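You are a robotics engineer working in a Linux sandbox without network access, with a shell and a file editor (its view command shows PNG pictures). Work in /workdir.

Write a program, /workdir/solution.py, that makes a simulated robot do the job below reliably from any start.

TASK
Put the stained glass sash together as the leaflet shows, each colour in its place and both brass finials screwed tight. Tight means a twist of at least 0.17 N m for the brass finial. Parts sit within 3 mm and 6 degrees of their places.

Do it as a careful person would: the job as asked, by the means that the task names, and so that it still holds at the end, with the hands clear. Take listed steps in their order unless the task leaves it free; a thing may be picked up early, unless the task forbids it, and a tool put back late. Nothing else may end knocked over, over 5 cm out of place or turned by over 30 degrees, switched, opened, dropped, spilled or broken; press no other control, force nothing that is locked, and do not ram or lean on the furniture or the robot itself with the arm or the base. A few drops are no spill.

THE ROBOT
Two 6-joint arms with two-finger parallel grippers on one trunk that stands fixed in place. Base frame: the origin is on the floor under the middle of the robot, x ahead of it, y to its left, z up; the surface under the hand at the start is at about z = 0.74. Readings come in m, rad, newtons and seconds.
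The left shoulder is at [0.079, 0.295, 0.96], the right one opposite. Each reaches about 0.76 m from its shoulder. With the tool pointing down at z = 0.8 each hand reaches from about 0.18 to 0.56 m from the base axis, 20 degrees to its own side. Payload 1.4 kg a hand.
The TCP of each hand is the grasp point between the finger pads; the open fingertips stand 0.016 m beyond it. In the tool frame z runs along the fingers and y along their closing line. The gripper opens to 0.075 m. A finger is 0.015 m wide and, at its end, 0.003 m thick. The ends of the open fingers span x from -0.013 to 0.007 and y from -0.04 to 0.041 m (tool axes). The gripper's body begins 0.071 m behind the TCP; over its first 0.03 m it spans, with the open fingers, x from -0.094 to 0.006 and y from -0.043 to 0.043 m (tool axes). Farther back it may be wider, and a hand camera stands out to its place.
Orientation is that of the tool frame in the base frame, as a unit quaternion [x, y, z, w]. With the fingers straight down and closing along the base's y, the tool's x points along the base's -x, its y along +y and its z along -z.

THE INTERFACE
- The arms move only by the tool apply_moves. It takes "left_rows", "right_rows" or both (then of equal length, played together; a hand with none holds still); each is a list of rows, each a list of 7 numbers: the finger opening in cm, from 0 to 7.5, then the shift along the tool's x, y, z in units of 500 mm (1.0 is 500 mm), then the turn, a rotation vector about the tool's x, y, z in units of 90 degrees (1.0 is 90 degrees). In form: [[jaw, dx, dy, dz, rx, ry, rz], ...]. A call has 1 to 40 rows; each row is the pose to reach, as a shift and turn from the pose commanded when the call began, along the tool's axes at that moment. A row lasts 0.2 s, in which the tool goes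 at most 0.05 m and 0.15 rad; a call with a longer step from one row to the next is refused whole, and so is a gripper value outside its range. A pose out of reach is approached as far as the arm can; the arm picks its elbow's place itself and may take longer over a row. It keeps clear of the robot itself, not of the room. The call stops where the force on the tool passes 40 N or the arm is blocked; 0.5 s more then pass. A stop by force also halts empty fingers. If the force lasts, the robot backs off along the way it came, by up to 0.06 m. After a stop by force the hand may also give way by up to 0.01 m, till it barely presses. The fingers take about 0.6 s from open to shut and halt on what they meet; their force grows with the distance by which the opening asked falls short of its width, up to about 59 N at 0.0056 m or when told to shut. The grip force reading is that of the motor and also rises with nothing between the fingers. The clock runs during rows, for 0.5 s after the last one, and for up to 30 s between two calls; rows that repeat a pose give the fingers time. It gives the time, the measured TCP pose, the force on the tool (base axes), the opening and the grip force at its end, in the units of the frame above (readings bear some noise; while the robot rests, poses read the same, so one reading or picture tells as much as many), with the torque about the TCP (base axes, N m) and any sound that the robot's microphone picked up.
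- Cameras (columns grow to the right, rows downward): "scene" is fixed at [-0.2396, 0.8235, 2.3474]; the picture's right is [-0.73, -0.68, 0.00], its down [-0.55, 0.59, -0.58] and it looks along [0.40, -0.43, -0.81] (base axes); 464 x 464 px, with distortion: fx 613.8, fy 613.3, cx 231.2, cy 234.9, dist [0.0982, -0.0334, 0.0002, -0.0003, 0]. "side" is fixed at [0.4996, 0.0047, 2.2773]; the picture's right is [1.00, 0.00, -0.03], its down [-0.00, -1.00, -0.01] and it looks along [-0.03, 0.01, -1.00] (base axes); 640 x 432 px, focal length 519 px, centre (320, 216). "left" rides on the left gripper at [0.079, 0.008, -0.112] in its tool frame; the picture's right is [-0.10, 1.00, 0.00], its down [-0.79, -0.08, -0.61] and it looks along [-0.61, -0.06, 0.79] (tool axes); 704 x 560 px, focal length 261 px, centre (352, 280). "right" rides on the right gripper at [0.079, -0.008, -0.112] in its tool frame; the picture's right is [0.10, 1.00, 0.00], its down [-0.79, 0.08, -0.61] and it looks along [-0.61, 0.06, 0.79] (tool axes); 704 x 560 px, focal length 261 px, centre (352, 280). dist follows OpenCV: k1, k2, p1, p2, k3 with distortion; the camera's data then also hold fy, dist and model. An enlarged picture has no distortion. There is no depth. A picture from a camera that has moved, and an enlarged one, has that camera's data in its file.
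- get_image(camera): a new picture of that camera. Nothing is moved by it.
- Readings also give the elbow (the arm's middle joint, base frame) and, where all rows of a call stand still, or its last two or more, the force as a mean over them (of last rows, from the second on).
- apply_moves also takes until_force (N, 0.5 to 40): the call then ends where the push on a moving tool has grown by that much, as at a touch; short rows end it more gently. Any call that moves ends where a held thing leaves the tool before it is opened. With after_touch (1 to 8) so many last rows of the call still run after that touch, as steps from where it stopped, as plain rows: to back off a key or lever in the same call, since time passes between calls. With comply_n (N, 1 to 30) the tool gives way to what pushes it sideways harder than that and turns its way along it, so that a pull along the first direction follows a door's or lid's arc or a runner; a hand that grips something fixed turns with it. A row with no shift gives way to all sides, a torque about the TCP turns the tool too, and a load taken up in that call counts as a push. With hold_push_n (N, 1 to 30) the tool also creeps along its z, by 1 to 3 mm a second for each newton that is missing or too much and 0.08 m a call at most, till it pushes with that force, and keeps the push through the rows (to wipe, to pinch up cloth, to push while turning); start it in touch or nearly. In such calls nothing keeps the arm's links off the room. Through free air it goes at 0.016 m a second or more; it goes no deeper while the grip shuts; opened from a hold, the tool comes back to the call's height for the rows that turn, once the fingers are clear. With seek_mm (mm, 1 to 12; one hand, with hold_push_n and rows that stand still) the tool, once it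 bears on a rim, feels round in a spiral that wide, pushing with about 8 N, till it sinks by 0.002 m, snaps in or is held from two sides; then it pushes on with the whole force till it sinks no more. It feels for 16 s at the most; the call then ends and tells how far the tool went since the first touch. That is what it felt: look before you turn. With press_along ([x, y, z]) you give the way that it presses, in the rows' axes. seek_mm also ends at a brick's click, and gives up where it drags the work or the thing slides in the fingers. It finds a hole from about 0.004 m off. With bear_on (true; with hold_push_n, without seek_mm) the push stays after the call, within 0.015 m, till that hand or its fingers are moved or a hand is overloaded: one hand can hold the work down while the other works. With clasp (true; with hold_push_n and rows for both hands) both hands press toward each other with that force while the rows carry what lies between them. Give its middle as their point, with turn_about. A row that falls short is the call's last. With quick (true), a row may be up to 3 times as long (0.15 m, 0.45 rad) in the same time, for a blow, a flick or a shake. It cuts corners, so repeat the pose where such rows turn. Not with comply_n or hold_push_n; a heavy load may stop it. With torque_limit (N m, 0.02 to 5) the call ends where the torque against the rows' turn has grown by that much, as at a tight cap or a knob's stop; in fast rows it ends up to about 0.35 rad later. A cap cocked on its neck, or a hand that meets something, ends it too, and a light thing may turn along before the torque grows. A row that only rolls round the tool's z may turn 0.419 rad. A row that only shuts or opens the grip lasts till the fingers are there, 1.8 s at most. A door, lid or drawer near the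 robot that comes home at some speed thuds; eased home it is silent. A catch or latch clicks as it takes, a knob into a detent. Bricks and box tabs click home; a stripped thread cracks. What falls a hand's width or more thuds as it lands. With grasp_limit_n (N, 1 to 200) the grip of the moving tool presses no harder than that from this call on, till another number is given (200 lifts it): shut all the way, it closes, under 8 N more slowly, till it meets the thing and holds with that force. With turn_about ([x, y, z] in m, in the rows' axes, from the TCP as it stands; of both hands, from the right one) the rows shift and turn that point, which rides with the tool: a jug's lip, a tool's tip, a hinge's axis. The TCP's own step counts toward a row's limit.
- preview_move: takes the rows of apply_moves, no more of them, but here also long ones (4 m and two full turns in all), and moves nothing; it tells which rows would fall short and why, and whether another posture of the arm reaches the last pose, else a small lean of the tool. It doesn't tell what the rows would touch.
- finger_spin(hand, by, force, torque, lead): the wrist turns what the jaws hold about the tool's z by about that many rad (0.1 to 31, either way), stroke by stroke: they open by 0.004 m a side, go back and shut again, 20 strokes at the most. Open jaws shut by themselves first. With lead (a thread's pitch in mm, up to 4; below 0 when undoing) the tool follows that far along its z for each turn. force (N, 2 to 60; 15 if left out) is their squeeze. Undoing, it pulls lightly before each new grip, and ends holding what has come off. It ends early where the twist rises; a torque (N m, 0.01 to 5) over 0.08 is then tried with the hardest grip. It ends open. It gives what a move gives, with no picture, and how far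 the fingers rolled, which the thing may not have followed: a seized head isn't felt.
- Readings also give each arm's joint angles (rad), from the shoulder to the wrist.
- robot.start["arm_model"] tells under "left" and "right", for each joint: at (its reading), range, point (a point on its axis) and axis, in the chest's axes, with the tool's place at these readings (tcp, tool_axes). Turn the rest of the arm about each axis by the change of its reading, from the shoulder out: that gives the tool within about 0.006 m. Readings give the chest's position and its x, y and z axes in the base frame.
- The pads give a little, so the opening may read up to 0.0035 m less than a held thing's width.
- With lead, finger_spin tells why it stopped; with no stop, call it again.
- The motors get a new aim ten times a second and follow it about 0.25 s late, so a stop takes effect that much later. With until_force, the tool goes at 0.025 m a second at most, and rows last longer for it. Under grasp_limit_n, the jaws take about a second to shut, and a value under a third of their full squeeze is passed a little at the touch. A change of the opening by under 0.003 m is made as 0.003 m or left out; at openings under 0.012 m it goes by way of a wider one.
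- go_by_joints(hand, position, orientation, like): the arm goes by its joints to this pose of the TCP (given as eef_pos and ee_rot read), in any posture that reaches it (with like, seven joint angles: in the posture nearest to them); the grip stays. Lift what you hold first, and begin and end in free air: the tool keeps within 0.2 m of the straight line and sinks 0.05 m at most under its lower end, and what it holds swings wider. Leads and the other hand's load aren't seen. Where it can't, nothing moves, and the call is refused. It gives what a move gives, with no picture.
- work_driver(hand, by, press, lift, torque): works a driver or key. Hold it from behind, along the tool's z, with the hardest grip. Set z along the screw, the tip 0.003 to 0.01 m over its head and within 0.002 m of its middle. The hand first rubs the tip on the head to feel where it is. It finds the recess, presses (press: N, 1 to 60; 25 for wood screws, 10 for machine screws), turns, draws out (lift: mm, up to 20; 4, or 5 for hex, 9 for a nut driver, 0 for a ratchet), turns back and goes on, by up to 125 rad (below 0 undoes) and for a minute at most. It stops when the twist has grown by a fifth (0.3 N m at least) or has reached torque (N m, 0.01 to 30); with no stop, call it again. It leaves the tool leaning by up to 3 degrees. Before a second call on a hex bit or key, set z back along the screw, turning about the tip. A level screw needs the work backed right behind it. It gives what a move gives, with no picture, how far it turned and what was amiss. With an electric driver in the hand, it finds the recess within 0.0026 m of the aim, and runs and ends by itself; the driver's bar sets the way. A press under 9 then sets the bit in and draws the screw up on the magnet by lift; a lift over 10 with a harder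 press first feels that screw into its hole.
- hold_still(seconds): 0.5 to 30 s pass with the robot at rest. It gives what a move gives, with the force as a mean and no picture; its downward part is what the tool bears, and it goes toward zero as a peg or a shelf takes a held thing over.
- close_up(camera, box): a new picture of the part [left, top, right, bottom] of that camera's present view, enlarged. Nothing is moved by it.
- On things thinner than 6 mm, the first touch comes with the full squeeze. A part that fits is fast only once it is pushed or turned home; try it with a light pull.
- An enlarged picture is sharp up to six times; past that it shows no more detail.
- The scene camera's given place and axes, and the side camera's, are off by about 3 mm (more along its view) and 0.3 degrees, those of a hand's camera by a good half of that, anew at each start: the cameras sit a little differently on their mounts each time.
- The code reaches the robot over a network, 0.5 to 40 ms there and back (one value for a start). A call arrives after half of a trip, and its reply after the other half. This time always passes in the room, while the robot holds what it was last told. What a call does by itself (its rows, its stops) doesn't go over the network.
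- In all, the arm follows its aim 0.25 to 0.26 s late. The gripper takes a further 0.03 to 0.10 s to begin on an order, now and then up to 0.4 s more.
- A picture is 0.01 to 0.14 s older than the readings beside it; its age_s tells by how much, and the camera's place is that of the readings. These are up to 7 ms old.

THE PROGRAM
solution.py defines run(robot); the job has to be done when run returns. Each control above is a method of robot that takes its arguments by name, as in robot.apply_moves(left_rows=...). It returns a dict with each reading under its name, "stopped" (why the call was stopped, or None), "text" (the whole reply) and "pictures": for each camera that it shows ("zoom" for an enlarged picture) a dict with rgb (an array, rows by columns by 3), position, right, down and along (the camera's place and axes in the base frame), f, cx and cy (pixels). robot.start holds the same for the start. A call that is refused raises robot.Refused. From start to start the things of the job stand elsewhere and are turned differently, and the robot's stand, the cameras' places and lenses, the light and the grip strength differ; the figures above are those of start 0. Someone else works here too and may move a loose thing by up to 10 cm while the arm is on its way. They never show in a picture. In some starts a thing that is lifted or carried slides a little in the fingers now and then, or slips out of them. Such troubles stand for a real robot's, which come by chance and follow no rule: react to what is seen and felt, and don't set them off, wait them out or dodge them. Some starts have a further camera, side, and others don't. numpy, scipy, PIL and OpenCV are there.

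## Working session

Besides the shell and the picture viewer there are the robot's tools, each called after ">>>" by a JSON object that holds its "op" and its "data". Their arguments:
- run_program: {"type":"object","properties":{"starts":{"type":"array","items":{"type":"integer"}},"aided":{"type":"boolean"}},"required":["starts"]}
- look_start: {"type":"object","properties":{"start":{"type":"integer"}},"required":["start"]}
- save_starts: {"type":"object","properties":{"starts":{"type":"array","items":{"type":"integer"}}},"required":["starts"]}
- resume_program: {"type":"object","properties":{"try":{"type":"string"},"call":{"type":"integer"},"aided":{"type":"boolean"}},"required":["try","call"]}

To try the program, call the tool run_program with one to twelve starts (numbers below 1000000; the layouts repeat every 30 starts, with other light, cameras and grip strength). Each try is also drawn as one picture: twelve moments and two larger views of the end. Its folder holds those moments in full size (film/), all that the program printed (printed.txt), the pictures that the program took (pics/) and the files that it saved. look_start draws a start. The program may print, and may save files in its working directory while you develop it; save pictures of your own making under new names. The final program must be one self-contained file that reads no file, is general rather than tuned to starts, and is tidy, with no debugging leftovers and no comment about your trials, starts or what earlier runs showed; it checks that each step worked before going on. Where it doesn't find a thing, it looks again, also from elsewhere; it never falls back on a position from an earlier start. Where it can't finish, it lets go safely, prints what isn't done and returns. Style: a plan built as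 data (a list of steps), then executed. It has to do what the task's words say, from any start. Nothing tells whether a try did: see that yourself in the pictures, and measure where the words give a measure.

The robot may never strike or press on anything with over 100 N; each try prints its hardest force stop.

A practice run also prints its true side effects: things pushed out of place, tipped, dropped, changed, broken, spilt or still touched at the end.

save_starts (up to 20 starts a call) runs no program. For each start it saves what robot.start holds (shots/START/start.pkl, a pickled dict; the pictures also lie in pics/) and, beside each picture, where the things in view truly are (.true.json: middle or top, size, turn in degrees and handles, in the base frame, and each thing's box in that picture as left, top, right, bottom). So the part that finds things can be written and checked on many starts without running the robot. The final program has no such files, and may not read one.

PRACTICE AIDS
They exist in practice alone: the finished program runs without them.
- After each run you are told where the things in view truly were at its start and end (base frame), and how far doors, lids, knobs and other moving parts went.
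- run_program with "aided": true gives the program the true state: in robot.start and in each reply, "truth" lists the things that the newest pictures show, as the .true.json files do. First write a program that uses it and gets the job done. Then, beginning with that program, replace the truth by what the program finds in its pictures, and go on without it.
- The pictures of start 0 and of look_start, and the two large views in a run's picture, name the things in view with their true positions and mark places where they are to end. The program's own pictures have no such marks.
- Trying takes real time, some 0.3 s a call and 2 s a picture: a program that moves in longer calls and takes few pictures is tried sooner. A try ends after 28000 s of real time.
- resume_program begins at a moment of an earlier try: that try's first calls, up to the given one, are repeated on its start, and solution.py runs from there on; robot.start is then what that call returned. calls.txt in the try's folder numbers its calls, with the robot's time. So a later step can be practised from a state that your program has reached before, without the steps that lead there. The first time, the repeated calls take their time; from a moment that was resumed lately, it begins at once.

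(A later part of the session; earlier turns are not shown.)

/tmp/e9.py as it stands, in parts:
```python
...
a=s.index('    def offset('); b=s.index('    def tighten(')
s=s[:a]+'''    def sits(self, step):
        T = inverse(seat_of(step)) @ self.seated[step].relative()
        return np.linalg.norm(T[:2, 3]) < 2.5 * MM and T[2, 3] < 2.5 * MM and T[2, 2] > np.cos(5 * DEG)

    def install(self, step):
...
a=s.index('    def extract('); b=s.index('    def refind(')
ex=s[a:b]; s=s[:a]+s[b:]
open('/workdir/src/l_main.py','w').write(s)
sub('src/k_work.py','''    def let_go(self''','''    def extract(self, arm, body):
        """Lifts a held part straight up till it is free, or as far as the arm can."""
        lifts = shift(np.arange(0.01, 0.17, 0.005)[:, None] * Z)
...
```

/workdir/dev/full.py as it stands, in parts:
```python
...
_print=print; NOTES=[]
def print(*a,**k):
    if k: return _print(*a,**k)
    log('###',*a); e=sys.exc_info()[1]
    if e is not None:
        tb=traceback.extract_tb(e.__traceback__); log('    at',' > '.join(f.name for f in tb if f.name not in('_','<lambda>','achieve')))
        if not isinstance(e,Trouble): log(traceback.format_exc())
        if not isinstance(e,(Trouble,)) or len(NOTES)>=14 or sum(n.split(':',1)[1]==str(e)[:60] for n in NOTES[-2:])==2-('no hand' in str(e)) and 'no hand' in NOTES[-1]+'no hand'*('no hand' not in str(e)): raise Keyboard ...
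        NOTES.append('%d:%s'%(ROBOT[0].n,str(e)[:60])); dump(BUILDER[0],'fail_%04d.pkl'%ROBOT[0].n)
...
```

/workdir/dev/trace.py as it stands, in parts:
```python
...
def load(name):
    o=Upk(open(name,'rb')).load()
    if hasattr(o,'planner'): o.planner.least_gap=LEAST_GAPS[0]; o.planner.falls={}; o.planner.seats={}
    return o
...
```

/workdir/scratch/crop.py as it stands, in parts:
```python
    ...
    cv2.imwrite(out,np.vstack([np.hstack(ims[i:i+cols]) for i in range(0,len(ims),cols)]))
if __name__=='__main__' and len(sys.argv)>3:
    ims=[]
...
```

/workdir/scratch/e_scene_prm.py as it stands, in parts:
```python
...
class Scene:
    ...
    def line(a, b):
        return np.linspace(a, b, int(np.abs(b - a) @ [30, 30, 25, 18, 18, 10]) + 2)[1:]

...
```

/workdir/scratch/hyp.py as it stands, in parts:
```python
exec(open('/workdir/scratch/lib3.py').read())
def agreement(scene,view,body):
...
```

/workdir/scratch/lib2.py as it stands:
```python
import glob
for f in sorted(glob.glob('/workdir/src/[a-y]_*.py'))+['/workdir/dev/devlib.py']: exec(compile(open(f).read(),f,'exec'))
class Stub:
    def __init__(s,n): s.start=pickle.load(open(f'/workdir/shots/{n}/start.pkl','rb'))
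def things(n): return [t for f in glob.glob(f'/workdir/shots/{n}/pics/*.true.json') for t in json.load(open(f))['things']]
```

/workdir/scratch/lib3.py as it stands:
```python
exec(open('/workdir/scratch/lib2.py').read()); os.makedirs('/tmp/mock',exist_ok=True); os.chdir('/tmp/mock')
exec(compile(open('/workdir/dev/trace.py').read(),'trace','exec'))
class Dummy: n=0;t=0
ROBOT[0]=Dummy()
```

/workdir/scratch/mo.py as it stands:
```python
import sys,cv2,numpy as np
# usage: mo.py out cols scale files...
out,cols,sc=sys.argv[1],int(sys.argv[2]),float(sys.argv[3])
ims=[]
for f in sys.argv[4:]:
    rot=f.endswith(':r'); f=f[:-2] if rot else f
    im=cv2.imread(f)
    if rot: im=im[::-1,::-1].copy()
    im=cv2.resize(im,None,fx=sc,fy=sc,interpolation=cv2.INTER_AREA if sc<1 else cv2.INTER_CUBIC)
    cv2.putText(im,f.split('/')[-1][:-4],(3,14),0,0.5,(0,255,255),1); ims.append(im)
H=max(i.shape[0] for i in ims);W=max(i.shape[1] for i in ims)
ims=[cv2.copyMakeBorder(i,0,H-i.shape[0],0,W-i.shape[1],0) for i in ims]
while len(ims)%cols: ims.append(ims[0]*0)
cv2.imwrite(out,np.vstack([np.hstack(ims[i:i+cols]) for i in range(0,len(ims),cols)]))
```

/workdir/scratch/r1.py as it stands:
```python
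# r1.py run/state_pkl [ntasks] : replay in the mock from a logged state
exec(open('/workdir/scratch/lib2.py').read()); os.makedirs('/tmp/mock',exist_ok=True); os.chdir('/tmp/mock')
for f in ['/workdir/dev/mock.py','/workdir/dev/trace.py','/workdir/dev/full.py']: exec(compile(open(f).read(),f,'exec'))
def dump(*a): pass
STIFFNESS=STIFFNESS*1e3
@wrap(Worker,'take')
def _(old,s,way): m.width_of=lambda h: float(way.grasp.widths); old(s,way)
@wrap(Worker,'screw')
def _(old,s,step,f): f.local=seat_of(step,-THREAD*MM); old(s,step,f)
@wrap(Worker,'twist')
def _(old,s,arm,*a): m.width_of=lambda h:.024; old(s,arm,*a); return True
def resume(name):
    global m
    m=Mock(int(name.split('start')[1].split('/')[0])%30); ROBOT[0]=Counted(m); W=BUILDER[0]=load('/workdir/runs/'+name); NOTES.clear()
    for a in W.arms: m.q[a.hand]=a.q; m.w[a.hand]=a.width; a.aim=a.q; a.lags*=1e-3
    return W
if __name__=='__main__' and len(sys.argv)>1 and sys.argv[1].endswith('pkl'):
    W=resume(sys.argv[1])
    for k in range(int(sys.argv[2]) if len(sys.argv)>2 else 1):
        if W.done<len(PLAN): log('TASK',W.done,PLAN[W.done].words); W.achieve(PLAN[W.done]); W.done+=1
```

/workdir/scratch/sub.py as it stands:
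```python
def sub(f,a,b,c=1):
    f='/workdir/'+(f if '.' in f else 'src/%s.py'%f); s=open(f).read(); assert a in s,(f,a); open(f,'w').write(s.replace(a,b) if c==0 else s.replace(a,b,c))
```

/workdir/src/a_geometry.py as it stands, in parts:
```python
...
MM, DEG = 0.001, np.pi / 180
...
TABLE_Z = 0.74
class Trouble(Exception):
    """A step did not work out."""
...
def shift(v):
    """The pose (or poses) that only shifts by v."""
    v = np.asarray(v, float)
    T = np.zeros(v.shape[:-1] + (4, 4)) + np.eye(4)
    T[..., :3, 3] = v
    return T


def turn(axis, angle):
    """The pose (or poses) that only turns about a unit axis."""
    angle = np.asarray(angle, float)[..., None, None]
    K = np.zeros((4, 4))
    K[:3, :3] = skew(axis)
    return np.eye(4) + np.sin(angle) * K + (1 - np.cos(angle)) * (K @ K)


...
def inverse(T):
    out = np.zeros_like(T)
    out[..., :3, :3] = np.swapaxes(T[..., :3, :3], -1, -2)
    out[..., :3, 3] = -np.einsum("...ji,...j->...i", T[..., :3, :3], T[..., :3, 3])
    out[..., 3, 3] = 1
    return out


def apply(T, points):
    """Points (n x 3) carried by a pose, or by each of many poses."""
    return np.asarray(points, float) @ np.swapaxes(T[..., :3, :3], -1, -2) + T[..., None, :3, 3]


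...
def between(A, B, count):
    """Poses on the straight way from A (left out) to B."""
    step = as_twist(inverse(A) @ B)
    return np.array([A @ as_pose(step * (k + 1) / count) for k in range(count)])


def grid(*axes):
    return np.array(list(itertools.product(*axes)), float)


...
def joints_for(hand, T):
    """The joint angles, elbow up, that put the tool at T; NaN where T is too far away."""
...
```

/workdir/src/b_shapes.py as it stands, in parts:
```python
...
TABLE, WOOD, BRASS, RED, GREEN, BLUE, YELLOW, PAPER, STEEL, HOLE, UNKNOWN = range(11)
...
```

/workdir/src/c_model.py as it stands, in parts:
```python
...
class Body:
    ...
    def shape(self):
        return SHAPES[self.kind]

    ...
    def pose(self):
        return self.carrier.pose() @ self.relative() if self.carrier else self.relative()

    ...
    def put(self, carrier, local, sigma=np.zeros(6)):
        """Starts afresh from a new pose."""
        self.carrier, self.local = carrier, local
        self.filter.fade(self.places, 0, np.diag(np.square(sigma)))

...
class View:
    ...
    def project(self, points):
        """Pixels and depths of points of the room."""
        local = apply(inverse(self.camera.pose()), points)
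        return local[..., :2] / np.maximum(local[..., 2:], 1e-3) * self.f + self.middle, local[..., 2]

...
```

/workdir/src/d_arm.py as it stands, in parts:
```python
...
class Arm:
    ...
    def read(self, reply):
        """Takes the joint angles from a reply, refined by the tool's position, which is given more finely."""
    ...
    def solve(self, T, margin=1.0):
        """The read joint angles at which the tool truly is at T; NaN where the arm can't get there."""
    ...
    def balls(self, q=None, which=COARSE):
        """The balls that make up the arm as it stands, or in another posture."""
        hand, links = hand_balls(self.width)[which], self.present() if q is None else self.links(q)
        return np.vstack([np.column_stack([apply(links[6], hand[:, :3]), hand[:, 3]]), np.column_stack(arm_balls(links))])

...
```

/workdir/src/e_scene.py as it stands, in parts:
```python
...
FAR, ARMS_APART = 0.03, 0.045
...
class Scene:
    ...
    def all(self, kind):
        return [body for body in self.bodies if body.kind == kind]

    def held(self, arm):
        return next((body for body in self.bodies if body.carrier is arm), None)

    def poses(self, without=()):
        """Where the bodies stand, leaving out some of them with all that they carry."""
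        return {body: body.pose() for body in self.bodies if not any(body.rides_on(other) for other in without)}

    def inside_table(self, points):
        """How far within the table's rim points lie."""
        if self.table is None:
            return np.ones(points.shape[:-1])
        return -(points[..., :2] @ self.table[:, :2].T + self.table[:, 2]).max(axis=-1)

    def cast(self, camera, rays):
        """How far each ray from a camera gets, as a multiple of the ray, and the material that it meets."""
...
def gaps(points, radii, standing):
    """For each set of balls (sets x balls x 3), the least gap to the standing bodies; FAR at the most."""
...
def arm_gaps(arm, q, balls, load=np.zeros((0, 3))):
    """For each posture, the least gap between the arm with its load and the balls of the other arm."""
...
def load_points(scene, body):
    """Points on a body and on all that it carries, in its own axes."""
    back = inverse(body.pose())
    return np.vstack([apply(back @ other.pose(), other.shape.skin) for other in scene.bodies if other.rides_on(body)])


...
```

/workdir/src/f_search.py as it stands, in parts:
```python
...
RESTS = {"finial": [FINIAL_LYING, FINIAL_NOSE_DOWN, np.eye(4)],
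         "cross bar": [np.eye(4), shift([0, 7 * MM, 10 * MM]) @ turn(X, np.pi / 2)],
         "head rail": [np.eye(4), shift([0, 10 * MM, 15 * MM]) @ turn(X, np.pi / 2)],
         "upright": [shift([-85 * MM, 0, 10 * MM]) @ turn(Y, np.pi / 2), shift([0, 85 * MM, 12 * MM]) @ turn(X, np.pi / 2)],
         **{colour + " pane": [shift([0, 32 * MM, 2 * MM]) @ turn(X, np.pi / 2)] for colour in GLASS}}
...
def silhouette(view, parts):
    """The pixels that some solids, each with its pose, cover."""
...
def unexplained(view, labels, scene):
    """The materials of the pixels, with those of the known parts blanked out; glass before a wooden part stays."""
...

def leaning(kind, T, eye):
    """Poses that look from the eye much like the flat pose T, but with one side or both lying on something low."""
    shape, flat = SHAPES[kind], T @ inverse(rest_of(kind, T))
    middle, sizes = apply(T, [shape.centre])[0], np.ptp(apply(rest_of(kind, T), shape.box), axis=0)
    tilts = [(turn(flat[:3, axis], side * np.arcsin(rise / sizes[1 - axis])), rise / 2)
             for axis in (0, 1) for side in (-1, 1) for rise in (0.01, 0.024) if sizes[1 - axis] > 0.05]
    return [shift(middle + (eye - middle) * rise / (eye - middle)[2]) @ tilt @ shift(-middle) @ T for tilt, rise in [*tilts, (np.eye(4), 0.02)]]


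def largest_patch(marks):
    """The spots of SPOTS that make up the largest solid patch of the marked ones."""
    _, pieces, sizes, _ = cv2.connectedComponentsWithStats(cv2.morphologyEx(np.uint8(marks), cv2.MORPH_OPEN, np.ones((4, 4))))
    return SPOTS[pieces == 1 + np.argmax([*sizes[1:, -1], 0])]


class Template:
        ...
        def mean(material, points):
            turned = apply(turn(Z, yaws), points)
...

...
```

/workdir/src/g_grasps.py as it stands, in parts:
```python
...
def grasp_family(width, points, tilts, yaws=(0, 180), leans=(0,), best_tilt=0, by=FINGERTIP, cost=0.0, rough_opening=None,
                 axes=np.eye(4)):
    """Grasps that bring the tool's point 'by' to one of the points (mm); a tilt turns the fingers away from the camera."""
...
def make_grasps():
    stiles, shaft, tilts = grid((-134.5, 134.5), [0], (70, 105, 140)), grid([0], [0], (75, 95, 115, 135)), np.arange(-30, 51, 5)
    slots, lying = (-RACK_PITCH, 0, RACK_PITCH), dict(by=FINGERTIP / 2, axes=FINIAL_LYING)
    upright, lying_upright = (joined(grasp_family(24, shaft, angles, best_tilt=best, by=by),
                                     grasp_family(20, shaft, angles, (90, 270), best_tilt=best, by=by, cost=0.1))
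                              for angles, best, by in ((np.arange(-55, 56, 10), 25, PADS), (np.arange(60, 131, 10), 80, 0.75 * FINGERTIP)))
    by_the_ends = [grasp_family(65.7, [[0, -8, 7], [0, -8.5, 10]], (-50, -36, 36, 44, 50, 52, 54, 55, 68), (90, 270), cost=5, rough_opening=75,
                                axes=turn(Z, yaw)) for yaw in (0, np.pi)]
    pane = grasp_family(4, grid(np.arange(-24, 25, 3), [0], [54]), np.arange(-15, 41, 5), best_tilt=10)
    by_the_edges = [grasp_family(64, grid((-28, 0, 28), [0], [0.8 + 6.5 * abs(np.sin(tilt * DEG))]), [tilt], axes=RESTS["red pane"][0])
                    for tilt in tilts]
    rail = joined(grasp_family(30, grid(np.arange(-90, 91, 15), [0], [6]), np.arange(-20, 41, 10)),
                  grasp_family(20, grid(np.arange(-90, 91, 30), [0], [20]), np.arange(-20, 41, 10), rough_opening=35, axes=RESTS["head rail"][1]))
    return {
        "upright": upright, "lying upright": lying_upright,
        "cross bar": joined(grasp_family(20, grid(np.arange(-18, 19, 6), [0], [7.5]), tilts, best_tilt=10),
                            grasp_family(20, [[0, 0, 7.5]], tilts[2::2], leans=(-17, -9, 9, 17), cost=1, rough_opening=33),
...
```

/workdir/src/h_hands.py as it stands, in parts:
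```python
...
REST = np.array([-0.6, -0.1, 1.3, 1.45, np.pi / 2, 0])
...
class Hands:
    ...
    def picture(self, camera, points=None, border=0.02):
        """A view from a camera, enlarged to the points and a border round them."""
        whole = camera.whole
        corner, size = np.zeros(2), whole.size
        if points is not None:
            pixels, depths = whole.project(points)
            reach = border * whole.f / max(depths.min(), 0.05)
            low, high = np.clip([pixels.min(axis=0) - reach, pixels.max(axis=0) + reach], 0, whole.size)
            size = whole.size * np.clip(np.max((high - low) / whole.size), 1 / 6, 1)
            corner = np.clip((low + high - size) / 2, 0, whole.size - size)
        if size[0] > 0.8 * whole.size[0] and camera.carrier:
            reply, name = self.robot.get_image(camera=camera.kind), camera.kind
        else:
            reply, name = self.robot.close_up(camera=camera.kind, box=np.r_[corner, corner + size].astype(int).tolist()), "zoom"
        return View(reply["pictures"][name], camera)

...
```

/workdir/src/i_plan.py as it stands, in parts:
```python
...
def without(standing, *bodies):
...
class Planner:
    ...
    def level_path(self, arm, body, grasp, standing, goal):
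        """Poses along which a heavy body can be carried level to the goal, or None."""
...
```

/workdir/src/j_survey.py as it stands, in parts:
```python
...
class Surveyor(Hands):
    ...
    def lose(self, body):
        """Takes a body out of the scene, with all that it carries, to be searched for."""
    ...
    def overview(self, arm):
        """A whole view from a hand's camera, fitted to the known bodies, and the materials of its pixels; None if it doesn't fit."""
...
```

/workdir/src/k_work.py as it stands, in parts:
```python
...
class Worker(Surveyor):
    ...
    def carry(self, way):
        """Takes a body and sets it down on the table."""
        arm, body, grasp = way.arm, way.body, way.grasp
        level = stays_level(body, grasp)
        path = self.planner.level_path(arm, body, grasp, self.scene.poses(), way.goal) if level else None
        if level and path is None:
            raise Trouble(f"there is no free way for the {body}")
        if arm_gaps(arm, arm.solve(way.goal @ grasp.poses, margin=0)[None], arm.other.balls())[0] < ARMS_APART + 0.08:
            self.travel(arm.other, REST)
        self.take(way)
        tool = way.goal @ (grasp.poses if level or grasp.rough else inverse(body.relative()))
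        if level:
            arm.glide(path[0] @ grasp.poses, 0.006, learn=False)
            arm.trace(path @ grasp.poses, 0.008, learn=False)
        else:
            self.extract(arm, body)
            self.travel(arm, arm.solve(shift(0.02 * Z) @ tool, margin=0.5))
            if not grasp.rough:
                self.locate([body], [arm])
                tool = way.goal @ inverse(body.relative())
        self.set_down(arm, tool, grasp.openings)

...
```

```bash
cd /workdir; grep -n "CARRY cross bar" runs/034_start135/log.txt | tail -3; grep -A45 "rough at \[71" runs/034_start135/log.txt | cut -c1-200 | head -50
```

```text
24:[37 89s w425] CARRY cross bar to (40,-44,-267)
84:[149 293s w700] CARRY cross bar to (64,-3,89)
[149 293s w700] take cross bar right hand grasp [ -3.  13.  29. -26. 150. -78.] rough at [71.4 -5.8 74.7]
[151 298s w705]   look r cross bar 0.58 d[ 0.1 -0.  -0.  -0.   0.   0.1]
[153 300s w707]   look r cross bar 0.59 d[-0.1  0.   0.   0.   0.   0. ]
[155 302s w709]   settle 1 [1.41 0.52 0.04] -> [ 0.82 -0.08  0.58] [ 0.23  0.14 -0.15]
[156 303s w710]   width 0.0 force 44
[164 316s w721]   LOST r cross bar 0.00/0.00/0.00/0.00 d[0. 0. 0. 0. 0. 0.]
[164 316s w721] ### Couldn't bring the frame and the parts in reach yet: the cross bar isn't where it was.
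[164 316s w721]     at prepare > carry > set_down > locate
[168 322s w730]   LOST lr cross bar 0.00/0.00/0.00/0.00 d[0. 0. 0. 0. 0. 0.]
[170 327s w735]  overview left hand 0.58 ['cross bar']
[171 327s w740]   prove cross bar False [ 55. -69.] 7 6 6 1 3 4 3 2 2 4 6 3
[172 327s w747]   prove cross bar False [ 52. -69.] 6 4 4 2 3 2 1 4 3 3 2 4
[174 336s w753]  overview right hand 0.58 ['cross bar']
[175 336s w757]   prove cross bar True [71. -6.] 34 60 [699.64 -57.61 750.  ] [-0.  1.  0.]
[175 336s w762] site (36,-8,89) bad 1 3s 
[175 336s w773] site (36,-8,90) bad 1 4s fraL
[175 336s w783] site (36,-8,90) bad 1 4s fraR
[175 336s w791] site (37,-5,90) bad 1 4s fraR
[175 336s w801] site (39,-3,80) bad 1 4s fraL
[175 336s w815] site (35,-10,90) bad 1 5s fraL
[175 336s w832] site (37,-3,90) bad 1 5s croR fraR
[175 336s w852] site (36,-4,80) bad 1 5s croR fraL
[175 336s w852] TASK 2 set in the upright at -43.7 mm
[175 336s w852] take upright left hand grasp [  0.   0. 115.   0. 155.   0.]  at [57.2 33.7 82.8]
[177 371s w875]   look l upright 0.55 d[ 0.1 -0.1 -0.  -0.1 -0.  -0.2]
[179 373s w878]   look l upright 0.53 d[-0.   0.1 -0.   0.1  0.1  0. ]
[180 374s w879]   settle 0 [-0.13  0.37 -1.41] -> [-0.13  0.37 -1.41] [-0.02 -0.04  0.25]
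[181 375s w880]   width 23.4 force 56
[186 387s w909]   look lr upright 0.57 d[ 1.9  1.1  0.3  0.7 -0.1 -0.1]; frame 0.68 d[-0.7  0.6  0.   0.  -0.  -0. ]
[190 392s w916]   settle 4 [ -2.35   0.58 -14.87] -> [ 1.37 -0.5   2.64] [-0.23 -0.24  0.08]
[192 392s w920]   look lr upright 0.48/0.48/0.50 d[-0.4 -0.   0.1 -0.   0.1  0.1]; frame 0.62/0.63/0.64 d[ 0.1 -0.4  0.  -0.  -0.  -0. ]
[193 394s w923]   settle 1 [ 2.19 -1.01  0.07] -> [-0.35  0.2   0.95] [-0.03  0.1  -0.13]
[198 396s w928]   look lr upright 0.58 d[-0.3 -0.   0.5 -0.  -0.   0.2]; frame 0.61 d[ 0.   0.1 -0.   0.  -0.   0. ]
[198 396s w928]   enter True (-0.2 -0.4 19.1) (-0.2 -0.4 19.1) (-0.2 -0.4 19.1) (-0.2 -0.4 19.1) (0.7 0.3 14.4) (0.4 0.5 9.0) (0.3 0.5 7.5) [-0.1  0.   0.1]
[199 398s w930]   lower True G(0.4 0.2 0.1) [-0.1 -0.1 -0.2]
[205 404s w941]   look lr upright 0.65 d[-0.5 -0.4 -0.1  0.  -0.  -0.1]
[205 404s w941] TASK 3 set in the upright at 43.7 mm
[205 404s w941] take upright left hand grasp [  0.   0. 115.   0. 155.   0.]  at [51.2 37.3 82.8]
[207 414s w955]   look l upright 0.55 d[ 0.   0.  -0.   0.1  0.1 -0.1]
[209 416s w957]   look l upright 0.55 d[ 0.  -0.  -0.1  0.   0.1 -0. ]
[210 417s w958]   settle 0 [ 0.58 -0.48  0.38] -> [ 0.58 -0.48  0.38] [-0.02 -0.3   0.03]
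[211 418s w959]   width 23.1 force 56
[217 436s w992]   look lr upright 0.55 d[ 0.1 -0.5  0.  -0.2  0.1  0. ]; frame 0.68 d[ 0.9 -0.2 -0.   0.  -0.  -0.1]
[218 439s w995]   settle 1 [ -1.19  -3.12 -15.97] -> [-0.22  0.49  0.73] [ 0.02  0.08 -0.03]
[220 439s w997]   look lr upright 0.55 d[-0.3  0.   0.4  0.   0.1 -0. ]; frame 0.60 d[-0.   0.1 -0.   0.  -0.   0. ]
[221 440s w998]   settle 1 [-0.17  0.5  -3.44] -> [ 0.74 -0.69 -0.34] [-0.2  -0.05  0.12]
```

```bash
cd /workdir; grep "^\[9[0-9] \|^\[10[0-6] " runs/034_start274/log.txt | cut -c1-200; ls runs/034_start274/*.jpg | head -8; python scratch/mo.py /tmp/m.png 2 0.8 runs/034_start274/o0106_0.jpg runs/034_start274/o0112_0.jpg runs/034_start274/o0112_1.jpg runs/034_start274/v0115.jpg
```

```text
[92 163s w480]   look l rack 0.54 d[-0.2  0.6 -0.   0.  -0.   0.1]
[92 163s w480]   down at (51,20,-266)
[92 163s w480] CARRY frame to (37,6,-260)
[92 163s w480] take frame right hand grasp [-134.    0.  140.  110.  110.  -30.]  at [51.2 -3.7 83.8]
[94 167s w486]   look r frame 0.66 d[ 0.3 -0.  -0.   0.   0.  -0.2]
[96 170s w489]   look r frame 0.56 d[ 0.1 -0.  -0.   0.   0.   0. ]
[97 171s w490]   settle 0 [ 0.21 -0.24  1.44] -> [ 0.21 -0.24  1.44] [ 0.05 -0.04 -0.01]
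[98 172s w491]   width 26.7 force 56
[106 198s w536]   LOST r frame 0.10/0.11/0.11/0.09 d[0. 0. 0. 0. 0. 0.]
[106 198s w537] ### Couldn't bring the frame and the parts in reach yet: the frame isn't where it was.
[106 198s w537]     at prepare > carry > set_down > locate
runs/034_start274/o0106_0.jpg
runs/034_start274/o0112_0.jpg
runs/034_start274/o0112_1.jpg
runs/034_start274/p0116.jpg
runs/034_start274/p0117.jpg
runs/034_start274/p0118.jpg
runs/034_start274/p0121.jpg
runs/034_start274/p0122.jpg
```

View /tmp/m.png

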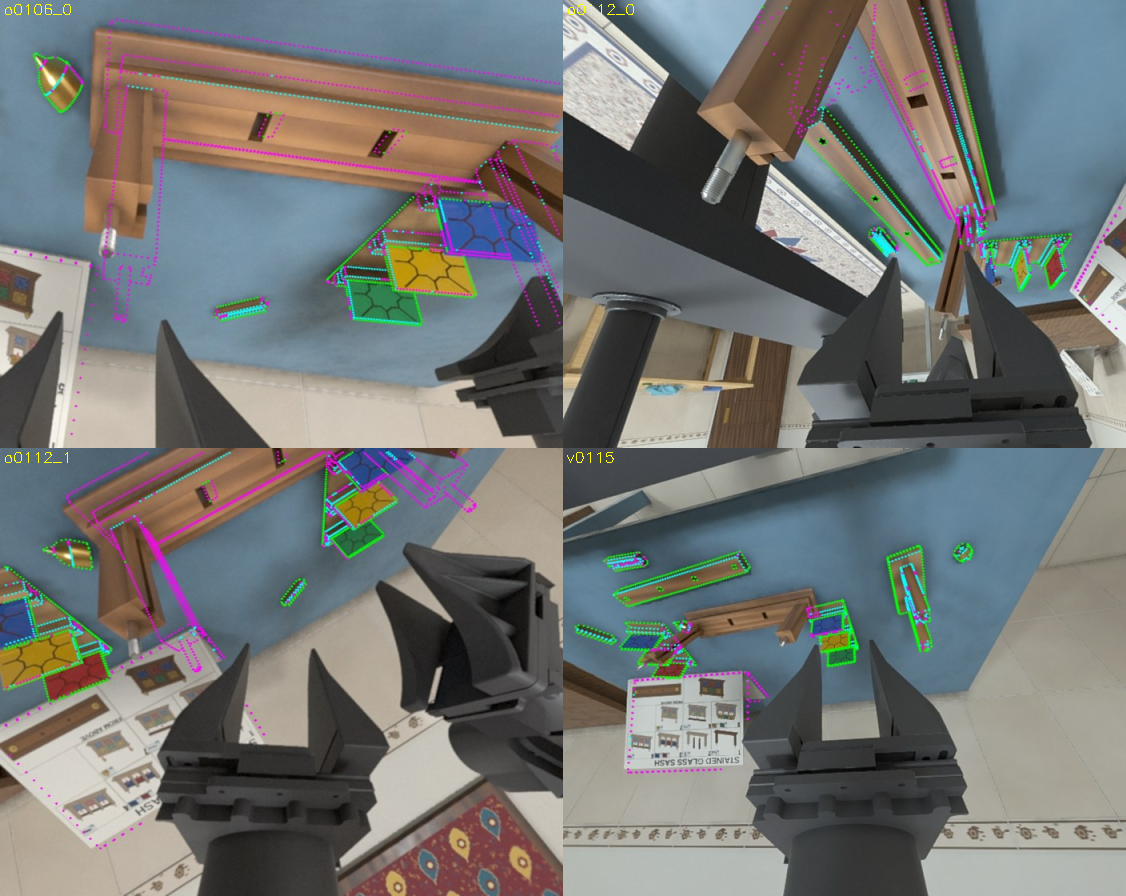

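```bash
cd /workdir; sed -n '97,107p' runs/034_start274/calls.txt | cut -c1-220; cat > scratch/q3.py <<'EOF'
import sys; sys.argv=sys.argv[:1]
exec(open('/workdir/scratch/r1.py').read())
W=resume('034_start274/fail_0106.pkl'); P=W.planner; sc=W.scene; st=sc.poses()
for b,T in st.items():
    if b.carrier is None: _print(b.kind, np.round(T[:3,3],3), round(np.degrees(np.arctan2(T[1,0],T[0,0]))))
_print(W.origins[W.frame][1][:3].round(3)); a=W.arms[1]; _print(a.q,a.pose()[:3].round(3))
W0=load('/workdir/runs/034_start274/state_0042.pkl')
EOF
OMP_NUM_THREADS=1 python scratch/q3.py 2>&1 | tail -30; python scratch/mo.py /tmp/m.png 2 0.9 runs/034_start274/film/*0[2-5]*.png 2>&1 | tail -1; ls runs/034_start274/film
```

```text
97 170.8 s apply_moves
98 171.7 s apply_moves
99 177.0 s apply_moves
100 183.0 s apply_moves
101 188.9 s apply_moves
102 192.8 s apply_moves
103 193.8 s apply_moves
104 194.8 s apply_moves
105 197.5 s apply_moves
106 197.5 s close_up
107 200.7 s apply_moves
frame [0.41 0.03 0.74] 91
rack [0.51 0.2  0.74] 94
rack [ 0.48 -0.29  0.74] -105
head rail [ 0.31 -0.08  0.74] 94
cross bar [0.69 0.09 0.74] 131
cross bar [ 0.4  -0.42  0.74] -142
finial [0.35 0.48 0.75] -132
block [0.41 0.39 0.74] 100
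cross bar [ 0.26 -0.15  0.74] -93
finial [ 0.42 -0.16  0.75] -136
leaflet [ 0.62 -0.34  0.74] -95
[[-0.12 -0.99 -0.    0.51]
 [ 0.99 -0.12  0.   -0.04]
 [-0.    0.    1.    0.74]]
[0.62 0.1  1.81 0.72 1.87 0.55] [[-0.85 -0.    0.52  0.39]
 [-0.03  1.   -0.04 -0.11]
 [-0.52 -0.05 -0.85  0.96]]
00_0s.png
01_25s.png
02_44s.png
03_86s.png
04_107s.png
05_138s.png
06_167s.png
07_216s.png
08_258s.png
09_318s.png
10_376s.png
11_441s.png
```

```bash
cd /workdir; cat >> scratch/q3.py <<'EOF'
L=W.arms[0]; _print('left',L.q,L.aim,L.pose()[:3,3]); B=L.balls(which=slice(None))
start=W.origins[W.frame][1]; goal=shift([.37,.06,.74])@turn(Z,100*DEG)
for h in (.008,.045,.07,.1):
    _print(h,[round(1000*gaps(B[None,:,:3],B[:,3],{W.frame:shift(h*Z)@T})[0]) for T in between(start,goal,12)],[round(1000*gaps(apply(shift(h*Z)@T,W.frame.shape.skin)[None],0,without(st,W.frame))[0]) for T in between(start,goal,12)])
_print(gaps(B[None,:,:3],B[:,3],{W.frame:W.frame.pose()}))
EOF
OMP_NUM_THREADS=1 python scratch/q3.py 2>&1 | tail -6
```

```text
left [ 0.22  0.6   1.59  0.97  1.43 -1.31] [ 0.22  0.6   1.59  0.97  1.43 -1.31] [0.44 0.23 0.84]
0.008 [27, 17, 8, 1, -6, -7, -8, -8, -4, 7, 18, 29] [22, 13, 4, -2, -3, -2, 2, 2, 10, 19, 25, 15]
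0.045 [27, 17, 8, 0, -8, -16, -17, -15, -4, 7, 18, 29] [25, 20, 11, 2, 0, 2, 12, 20, 20, 25, 25, 25]
0.07 [27, 17, 8, 0, -8, -16, -17, -15, -4, 7, 18, 29] [29, 20, 11, 2, 0, 3, 14, 24, 30, 30, 30, 30]
0.1 [27, 17, 8, 0, -8, -16, -17, -15, -4, 7, 15, 22] [30, 29, 29, 29, 28, 28, 28, 28, 30, 30, 30, 30]
[-0.01]
```

```bash
cd /workdir; python - <<'EOF'
exec(open('scratch/sub.py').read())
sub('k_work','''        path = self.planner.level_path(arm, body, grasp, self.scene.poses(), way.goal) if level else None
        if level and path is None:
            raise Trouble(f"there is no free way for the {body}")
        if arm_gaps(arm, arm.solve(way.goal @ grasp.poses, margin=0)[None], arm.other.balls())[0] < ARMS_APART + 0.08:
''','''        path = self.planner.level_path(arm, body, grasp, self.scene.poses(), way.goal) if level else way.goal[None]
        if path is None:
            raise Trouble(f"there is no free way for the {body}")
        load = apply(inverse(grasp.poses), load_points(self.scene, body))
        if arm_gaps(arm, arm.solve(path @ grasp.poses, margin=0), arm.other.balls(), load).min() < ARMS_APART + 0.08:
''')
sub('g_grasps','''    by_the_ends = [grasp_family(65.7, [[0, -8, 7], [0, -8.5, 10]], (-50, -36, 36, 44, 50, 52, 54, 55, 68), (90, 270), cost=5, rough_opening=75,
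                                axes=turn(Z, yaw)) for yaw in (0, np.pi)]
''','''    by_the_ends = [grasp_family(65.7, points, (-50, -36, 36, 44, 50, 52, 54, 55, 68), (90, 270), cost=5, rough_opening=75, axes=turn(Z, yaw) @ rest)
                   for points, rest in zip(([[0, -8, 7], [0, -8.5, 10]], [[0, -5, 16]]), RESTS["cross bar"]) for yaw in (0, np.pi)]
''')
EOF
for s in 287 280 266 264 268 277; do echo "== $s"; grep -h "DROP\|###\|prove .* True.*\] \[\|CARRY\|site" runs/034_start$s/log.txt | sed -n '/DROP/,$p' | cut -c1-150 | uniq -f3 | head -12; done
```

```text
== 287
[210 354s w828] DROP red pane after 0.05 [ 428.08 -220.01  829.67]
[211 355s w829] ### Couldn't set in the red pane at 0 mm yet: dropped red pane.
[223 381s w893]   prove red pane True [ 46. -21.] 11 44 45 44 31 45 45 44 43 44 [ 455.94 -216.93  743.64] [0.01 0.98 0.19]
[223 381s w902] site (33,1,80) bad 1 4s croL finL~
[223 381s w912] site (33,1,80) bad 1 5s croR finL~ fraL
[223 381s w917] site (33,1,80) bad 1 5s croR finR~ fraL
[223 381s w924] site (34,-0,90) bad 1 5s croR croR finL~ fraR
[223 381s w935] site (33,2,90) bad 1 5s croR finL~ fraR
[223 381s w950] site (35,-0,70) bad 1 6s croR croR finR~ fraL
[223 381s w971] site (33,4,80) bad 1 6s croR finL~ fraL
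[223 381s w990] site (36,2,70) bad 1 7s croL croR finR~ fraL
[223 381s w990] CARRY cross bar to (36,52,-9)
== 280
[459 763s w1503] DROP red pane after 0.09 [ 568.75 -266.48  830.88]
[460 764s w1504] ### Couldn't set in the red pane at 0 mm yet: dropped red pane.
[469 778s w1527]   prove red pane True [ 55. -30.] 23 25 56 46 17 28 12 45 7 20 [ 554.58 -305.96  744.21] [-0.15  0.96  0.23]
[469 778s w1529] site (34,2,90) bad 1 1s 
[469 778s w1530] site (35,2,90) bad 1 1s fraR
[469 778s w1531] site (34,2,90) bad 1 1s fraL
[469 778s w1534] site (33,5,90) bad 1 1s fraR
[469 778s w1536] site (36,1,-260) bad 1 1s fraL
[469 778s w1537] site (36,4,-260) bad 1 1s fraL
[469 778s w1538] site (33,7,90) bad 1 1s fraR
[469 778s w1540] site (36,5,90) bad 1 1s fraL
[469 778s w1540] site (34,2,90) bad 1 1s 
== 266
[179 295s w652] DROP upright after 0.09 [441.97 136.75 919.2 ]
[180 296s w654] ### Couldn't set in the upright at 43.7 mm yet: dropped upright.
[189 318s w701]   prove upright True [36. 20.] 24 17 29 22 48 47 29 24 21 17 18 14 [365.41 192.73 746.19] [-0.99 -0.13 -0.04]
[189 318s w704] site (37,-5,-270) bad 1 2s bloL racL~ racL
[189 318s w709] site (38,-5,90) bad 1 2s bloL bloR racL~ racL fraL
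[189 318s w718] site (36,-6,90) bad 1.01 3s bloL croR fraR
[189 318s w727] site (36,-4,90) bad 1.01 3s bloL bloR croR fraR
[189 318s w732] site (37,-5,-260) bad 1.01 3s bloL croR fraR
[189 318s w738] site (34,-6,80) bad 1.01 4s bloL croR finR fraR
[189 318s w743] site (37,-3,-250) bad 1.01 3s bloL croR fraR
[189 318s w751] site (33,-4,90) bad 1.01 4s bloL croR finR fraR
[189 318s w751] CARRY block to (52,-8,-153)
== 264
== 268
[292 484s w1006] DROP red pane after 0.10 [480.75 -92.09 853.59]
[293 485s w1007] ### Couldn't set in the red pane at 0 mm yet: dropped red pane.
[309 516s w1069]   prove red pane True [45. -2.] 65 [436.19 -13.04 742.  ] [-0.  1.  0.]
[309 516s w1072] site (34,4,90) bad 0 1s redL redL
[471 733s w1400] DROP cross bar after 0.18 [ 441.18 -316.4   822.09]
[472 734s w1401] ### Couldn't set in the cross bar at -87.4 mm yet: dropped cross bar.
[486 759s w1444]   prove cross bar True [ 44. -31.] 63 25 [ 442.07 -309.76  747.  ] [-0. -0.  1.]
== 277
[159 269s w676] DROP blue pane after 0.19 [400.86 135.41 934.79]
[160 270s w677] ### Couldn't set in the blue pane at 87.4 mm yet: dropped blue pane.
[168 286s w717]   prove blue pane True [39. 15.] 14 68 66 68 68 70 13 68 68 68 [383.65 147.53 735.74] [ 0.07  0.98 -0.16]
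[231 380s w884] site (34,-0,-250) bad 1 2s 
[231 380s w887] site (35,-0,-250) bad 0 1s bluL bluR bluR fraR
[231 380s w887] CARRY blue pane to (57,-0,-90)
[280 463s w1014] ### Couldn't set in the blue pane at -87.4 mm yet: the right hand can't reach that far.
[280 463s w1017] site (34,0,-250) bad 0 1s bluR
[315 527s w1145] DROP blue pane after 0.12 [ 494.36 -140.03  889.73]
[316 528s w1146] ### Couldn't set in the blue pane at -87.4 mm yet: dropped blue pane.
[328 552s w1198]   prove blue pane True [ 47. -12.] 12 46 20 62 29 63 63 63 63 62 [ 453.12 -127.86  749.74] [0.31 0.95 0.07]
[328 552s w1202] site (34,0,-250) bad 0 1s bluR bluR bluL
```

```bash
cd /workdir; python - <<'EOF'
import re
exec(open('scratch/sub.py').read())
s=open('src/f_search.py').read()
a=s.index('def leaning('); b=s.index('def largest_patch(')
s=s[:a]+'''def stray_patch(scene, view, labels, material):
    """The pixels of the largest patch of a material that shows over the table where no known body has it."""
    marks = unexplained(view, labels, scene) == material
    marks &= silhouette(view, [(stand.shape, stand.pose()) for stand in scene.all("leaflet")]) == 0
    pixels = np.argwhere(marks)[:, ::-1]
    rays, eye = view.rays(pixels), view.camera.pose()[:3, 3]
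    marks[marks] = scene.inside_table(eye + rays * (TABLE_Z - eye[2]) / np.minimum(rays[:, 2:], -1e-6)) > 0.01
    _, pieces, sizes, _ = cv2.connectedComponentsWithStats(cv2.morphologyEx(np.uint8(marks), cv2.MORPH_CLOSE, np.ones((5, 5))))
    return np.argwhere(pieces == 1 + np.argmax([*sizes[1:, -1], 0]))[:, ::-1]


def box_hits(poses, box, origin, rays):
    """Where each ray enters a box at each of many poses, as a multiple of the ray; infinite where it misses."""
    t = np.float32(box[[0, -1], None, None] - apply(inverse(poses), [origin])).swapaxes(2, 3) / np.float32(rays @ poses[:, :3, :3]).swapaxes(1, 2)
    enter, leave = np.minimum(*t).max(axis=1), np.maximum(*t).min(axis=1)
    return np.where(enter < leave, enter, np.inf)


def covering_poses(scene, view, labels, shape, random):
    """For a part that may stand or lean anyhow: a few poses, bred from random ones, in which it would cover a stray patch
    of its material and little else, lie low, and not pass through anything."""
    def scores(poses):
        points = apply(poses, np.vstack([shape.skin, shape.inner]) - shape.centre)
        overlap = -np.minimum(gaps(points, 0, standing), points[..., 2].min(axis=1) - TABLE_Z).clip(max=0)
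        covered = box_hits(poses, shape.box - shape.centre, eye, rays) < depths
        return covered @ evidence / np.sum(evidence > 0) - 40 * overlap - 2 * poses[:, 2, 3]

    patch, eye, standing = stray_patch(scene, view, labels, shape.material), view.camera.pose()[:3, 3], scene.poses()
    if len(patch) < 100:
        return []
    border = 0.3 * np.ptp(patch, axis=0).max() + 10
    pixels = grid(*np.linspace(*np.clip([patch.min(axis=0) - border, patch.max(axis=0) + border], 0, view.size - 1), 44).T)
    rays, seen = view.rays(pixels), labels[tuple(np.rint(pixels).astype(int).T[::-1])]
    depths, known = scene.cast(view.camera, rays)
    evidence = np.select([seen == UNKNOWN, seen == shape.material], [0.0, known != shape.material], -1.0)
    if not np.any(evidence > 0):
        return []
    sights = view.rays(patch.mean(axis=0) + random.normal(size=(3000, 2)) * patch.std(axis=0) / 2)
    poses = shift(eye + sights * (TABLE_Z + random.uniform(0, 0.07, (3000, 1)) - eye[2]) / sights[:, 2:])
    poses[:, :3, :3] = Rotation.from_quat(random.normal(size=(3000, 4))).as_matrix()
    for spread in np.geomspace(0.012, 0.001, 14):
        poses = poses[np.argsort(-scores(poses))]
        marks = np.column_stack([poses[:, :3, 3], shape.radius * np.abs(poses[:, :3, :3]).reshape(-1, 9)])
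        best = poses[np.sort(np.unique(np.round(marks / (0.008 + spread)), axis=0, return_index=True)[1])[:40]]
        poses, noise = np.tile(best, (12, 1, 1)), spread * random.normal(size=(2, 12 * len(best), 3)) * random.uniform(size=(12 * len(best), 1))
        poses[len(best):, :3, 3] += noise[0, len(best):]
        poses[len(best):, :3, :3] = Rotation.from_rotvec(1.5 * noise[1, len(best):] / shape.radius).as_matrix() @ poses[len(best):, :3, :3]
    return best[:3]


'''+s[b:]
open('src/f_search.py','w').write(s)
EOF
ls runs/034_start271/pics | tail -5; cat runs/034_start271/pics/$(ls runs/034_start271/pics | grep json | tail -1); cat scratch/reloc.py | head -30; sed -n 1,40p scratch/lib2.py | cut -c1-200; grep -n "def overlay" -A14 dev/devlib.py | cut -c1-200
```

```text
399_right.png
401_left.json
401_left.png
403_right.json
403_right.png
{"position": [0.2516, -0.3196, 1.1751], "right": [0.3637, 0.9273, -0.0882], "down": [0.5558, -0.14, 0.8195], "along": [0.7476, -0.347, -0.5663], "f": 260.6, "cx": 352.0, "cy": 280.0, "age_s": 0.039}# reloc.py run:call ... : repeats a saved look with the present locate()
exec(open('/workdir/scratch/crop.py').read().split("if __name__")[0])
ims=[]
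for a in sys.argv[1:]:
    r,n=a.split(':'); sc,saved,bodies,views=load('/workdir/runs/%s/loc_%04d.pkl'%(r if '_' in r else '031_start'+r,int(n))); sc.restore(saved)
    H=Hands.__new__(Hands); H.scene=sc; H.arms=sc.arms; it=iter(views); H.picture=lambda *a,**k: next(it); eyes=[v.camera.carrier for v in views]
    dump=lambda *a: None; t=time.process_time()
    try: H.locate(bodies,eyes,[None],leeway=1.5)
    except Lost: pass
    print(a,'%.1fs'%(time.process_time()-t),bodies[0].pose()[:3,2])
    for v in views: im=crop(sc,v,bodies[0]); cv2.putText(im,a,(3,14),0,.5,(0,255,255)); ims.append(im)
sheet(ims,5,'/tmp/m.png')
import glob
for f in sorted(glob.glob('/workdir/src/[a-y]_*.py'))+['/workdir/dev/devlib.py']: exec(compile(open(f).read(),f,'exec'))
class Stub:
    def __init__(s,n): s.start=pickle.load(open(f'/workdir/shots/{n}/start.pkl','rb'))
def things(n): return [t for f in glob.glob(f'/workdir/shots/{n}/pics/*.true.json') for t in json.load(open(f))['things']]
18:def overlay(scene,view,name=None,bodies=None):
19-    im=np.clip(255*(view.rgb/255)**0.8,0,255).astype(np.uint8).copy()
20-    for b in bodies or scene.bodies:
21-        o=Outline(view,b,scene,True)
22-        if len(o.rows)<3: continue
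23-        o.probe(FINEST); o.evidence(np.zeros(6))
24-        for p,w,sg in zip(o.pixels,o.weights,o.signed): cv2.circle(im,(int(p[0]*16),int(p[1]*16)),12,((0,255,0) if sg else (0,255,255)) if w>.25 else (255,0,255),-1,cv2.LINE_AA,4)
25-    if name: cv2.imwrite(name,im[...,::-1],[cv2.IMWRITE_JPEG_QUALITY,88] if name.endswith('jpg') else [])
26-    return im
27-def tw(T): t=as_twist(T); return np.r_[t[:3]/MM,t[3:]/DEG]
28-def plan_view(worlds,name,marks=()):
29-    ims=[]
30-    for title,world in worlds:
31-        im=np.full((420,620,3),255,np.uint8); P=lambda p:np.int32(np.c_[310-p[:,1]*500,420-(p[:,0]-.05)*500])
32-        for h in SIDE: cv2.circle(im,tuple(map(int,P(arm_base(h)[None])[0])),int(.53*500),(200,200,200),1)
```

```bash
cd /workdir; cat > scratch/fs.py <<'EOF'
# fs.py run:failcall:kind:nviews ... : free search on the saved overviews after a drop
import sys; ARGS=sys.argv[1:]; sys.argv=sys.argv[:1]
exec(open('/workdir/scratch/lib3.py').read())
def pictures(run):
    d='/workdir/runs/'+run; calls=[l.split() for l in open(d+'/calls.txt') if l[0].isdigit()]; calls=[(int(c[0]),c[3]) for c in calls if c[3] in('get_image','close_up')]
    files=sorted([f for f in glob.glob(d+'/pics/*.json') if not os.path.basename(f).startswith('000')],key=lambda f:int(os.path.basename(f).split('_')[0]))
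    assert len(files)==len(calls),(len(files),len(calls)); return [(n,f) for (n,_),f in zip(calls,files)]
def picture(f): p=json.load(open(f)); p['rgb']=cv2.imread(f[:-4]+'png')[...,::-1]; return p
def place(arm,p):
    T=pose(p['position'],Rotation.from_matrix(np.column_stack([p[k] for k in('right','down','along')]))); arm.q=joints_for(arm.hand,T@inverse(arm.camera.local))
def draw(view,shape,poses,size=150):
    px=view.project(apply(poses[0],[shape.centre]))[0][0]; im=np.clip(255*(view.rgb/255)**.8,0,255).astype(np.uint8); M=np.array([[2,0,size-2*px[0]],[0,2,size-2*px[1]]]); im=cv2.warpAffine(im,M,(2*size,2*size))
    for T,c in list(zip(poses,[(0,255,0),(255,0,255),(0,255,255)]))[::-1]:
        q=view.project(apply(T,shape.box))[0]*2+M[:,2]
        for i in range(8):
            for j in (1,2,4):
                if not i&j: cv2.line(im,tuple(np.int32(q[i]*8)),tuple(np.int32(q[i+j]*8)),c,1,cv2.LINE_AA,3)
    return im
if __name__=='__main__':
  ims=[]
  for a in ARGS:
    run,n,kind,k=a.split(':'); run='034_start'+run if '_' not in run else run; W=load('/workdir/runs/%s/fail_%04d.pkl'%(run,int(n))); sc=W.scene
    for arm in sc.arms:
        if sc.held(arm): b=sc.held(arm); b.put(None,np.eye(4)); W.lose(b); arm.burden=[]
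    shape=W.missing[0][0].shape
    ov={int(os.path.basename(f)[1:5]) for f in glob.glob('/workdir/runs/%s/v*.jpg'%run)}
    for call,f in [(c,f) for c,f in pictures(run) if c>int(n) and c in ov][:int(k)]:
        p=picture(f); arm=sc.arms['right' in f]; place(arm,p); arm.other.q=REST; W.picture=lambda cam,*a: View(p,cam); log=lambda *a:0; overlay=lambda *a:0
        view,labels=W.overview(arm)
        if labels is None: continue
        t=time.process_time(); ps=covering_poses(sc,view,labels,shape,np.random.default_rng(0))
        print(run,call,'%.1fs'%(time.process_time()-t),*[(np.round(apply(T,[shape.centre])[0]*1000).astype(int).tolist(),np.round(T[2,:3],2).tolist()) for T in ps[:2]])
        if len(ps): im=draw(view,shape,ps); cv2.putText(im,run[-3:]+':%d'%call,(3,14),0,.5,(255,255,0)); ims.append(im)
  ims+=[ims[0]*0]*(-len(ims)%5); cv2.imwrite('/tmp/m.png',np.vstack([np.hstack(ims[i:i+5]) for i in range(0,len(ims),5)])[...,::-1])
EOF
python - <<'EOF'
exec(open('/workdir/scratch/sub.py').read())
sub('f_search','    return best[:3]\n','    return best[:3] @ shift(-shape.centre)\n')
EOF
for s in 263 271 273; do grep -h "DROP\|###" runs/034_start$s/log.txt | cut -c1-120; done; OMP_NUM_THREADS=1 python scratch/fs.py 287:211:p:2 280:460:p:2 266:180:u:2 277:160:p:1 277:316:p:2 2>&1 | tail -20
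```

```text
[136 269s w633] DROP upright after 0.14 [487.31 271.27 943.49]
[137 270s w634] ### Couldn't set in the upright at -43.7 mm yet: dropped upright.
[328 628s w1288] DROP red pane after 0.13 [ 476.68 -176.1   883.06]
[329 629s w1289] ### Couldn't set in the red pane at 0 mm yet: dropped red pane.
[367 701s w1378] ### Couldn't set in the red pane at 0 mm yet: not found: red pane.
[402 766s w1451] ### Couldn't set in the red pane at 0 mm yet: not found: red pane.
[436 823s w1519] ### Couldn't set in the red pane at 0 mm yet: not found: red pane.
[117 211s w597] ### Couldn't bring the frame and the parts in reach yet: the head rail isn't where it was.
[250 441s w958] DROP blue pane after 0.08 [341.   265.18 866.85]
[251 442s w959] ### Couldn't set in the blue pane at 87.4 mm yet: dropped blue pane.
[292 525s w1096] ### Couldn't set in the blue pane at 87.4 mm yet: not found: blue pane.
[326 586s w1185] ### Couldn't set in the blue pane at 87.4 mm yet: not found: blue pane.
[360 644s w1261] ### Couldn't set in the blue pane at 87.4 mm yet: not found: blue pane.
[133 256s w656] DROP upright after 0.21 [436.48 252.34 929.48]
[134 257s w657] ### Couldn't set in the upright at 43.7 mm yet: dropped upright.
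[206 385s w859] ### Couldn't set in the upright at 43.7 mm yet: the cross bar isn't where it was.
[291 518s w1075] DROP red pane after 0.06 [ 408.01 -223.09  857.52]
[292 519s w1076] ### Couldn't set in the red pane at 0 mm yet: dropped red pane.
[333 602s w1224] ### Couldn't set in the red pane at 0 mm yet: not found: red pane.
[369 665s w1297] ### Couldn't set in the red pane at 0 mm yet: not found: red pane.
[405 729s w1380] ### Couldn't set in the red pane at 0 mm yet: not found: red pane.
034_start287 218 2.5s ([426, -217, 779], [-0.07, 0.07, 0.99]) ([426, -217, 779], [-0.09, 0.04, 0.99])
034_start287 222 2.4s ([450, -215, 753], [0.08, 0.99, -0.15]) ([450, -215, 754], [0.1, 0.99, -0.1])
034_start280 466 2.3s ([558, -297, 760], [-0.32, 0.95, -0.05]) ([558, -299, 759], [-0.32, 0.94, -0.08])
034_start280 488 2.5s ([535, -312, 767], [0.35, 0.93, -0.04]) ([534, -311, 767], [0.38, 0.92, -0.06])
034_start266 188 3.2s ([358, 196, 768], [0.01, -0.98, -0.21]) ([362, 195, 759], [0.0, -1.0, -0.1])
034_start266 207 3.2s ([359, 199, 760], [-0.05, -0.99, -0.09]) ([360, 198, 760], [-0.05, -0.99, -0.09])
034_start277 167 2.9s ([371, 153, 756], [-0.07, -0.97, 0.25]) ([370, 153, 756], [-0.04, -0.96, 0.28])
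034_start277 323 2.6s ([445, -117, 764], [0.36, -0.92, -0.15]) ([445, -116, 764], [0.41, -0.91, -0.09])
034_start277 325 2.7s ([443, -120, 761], [-0.18, -0.96, -0.2]) ([449, -124, 757], [-0.32, 0.95, -0.08])
```

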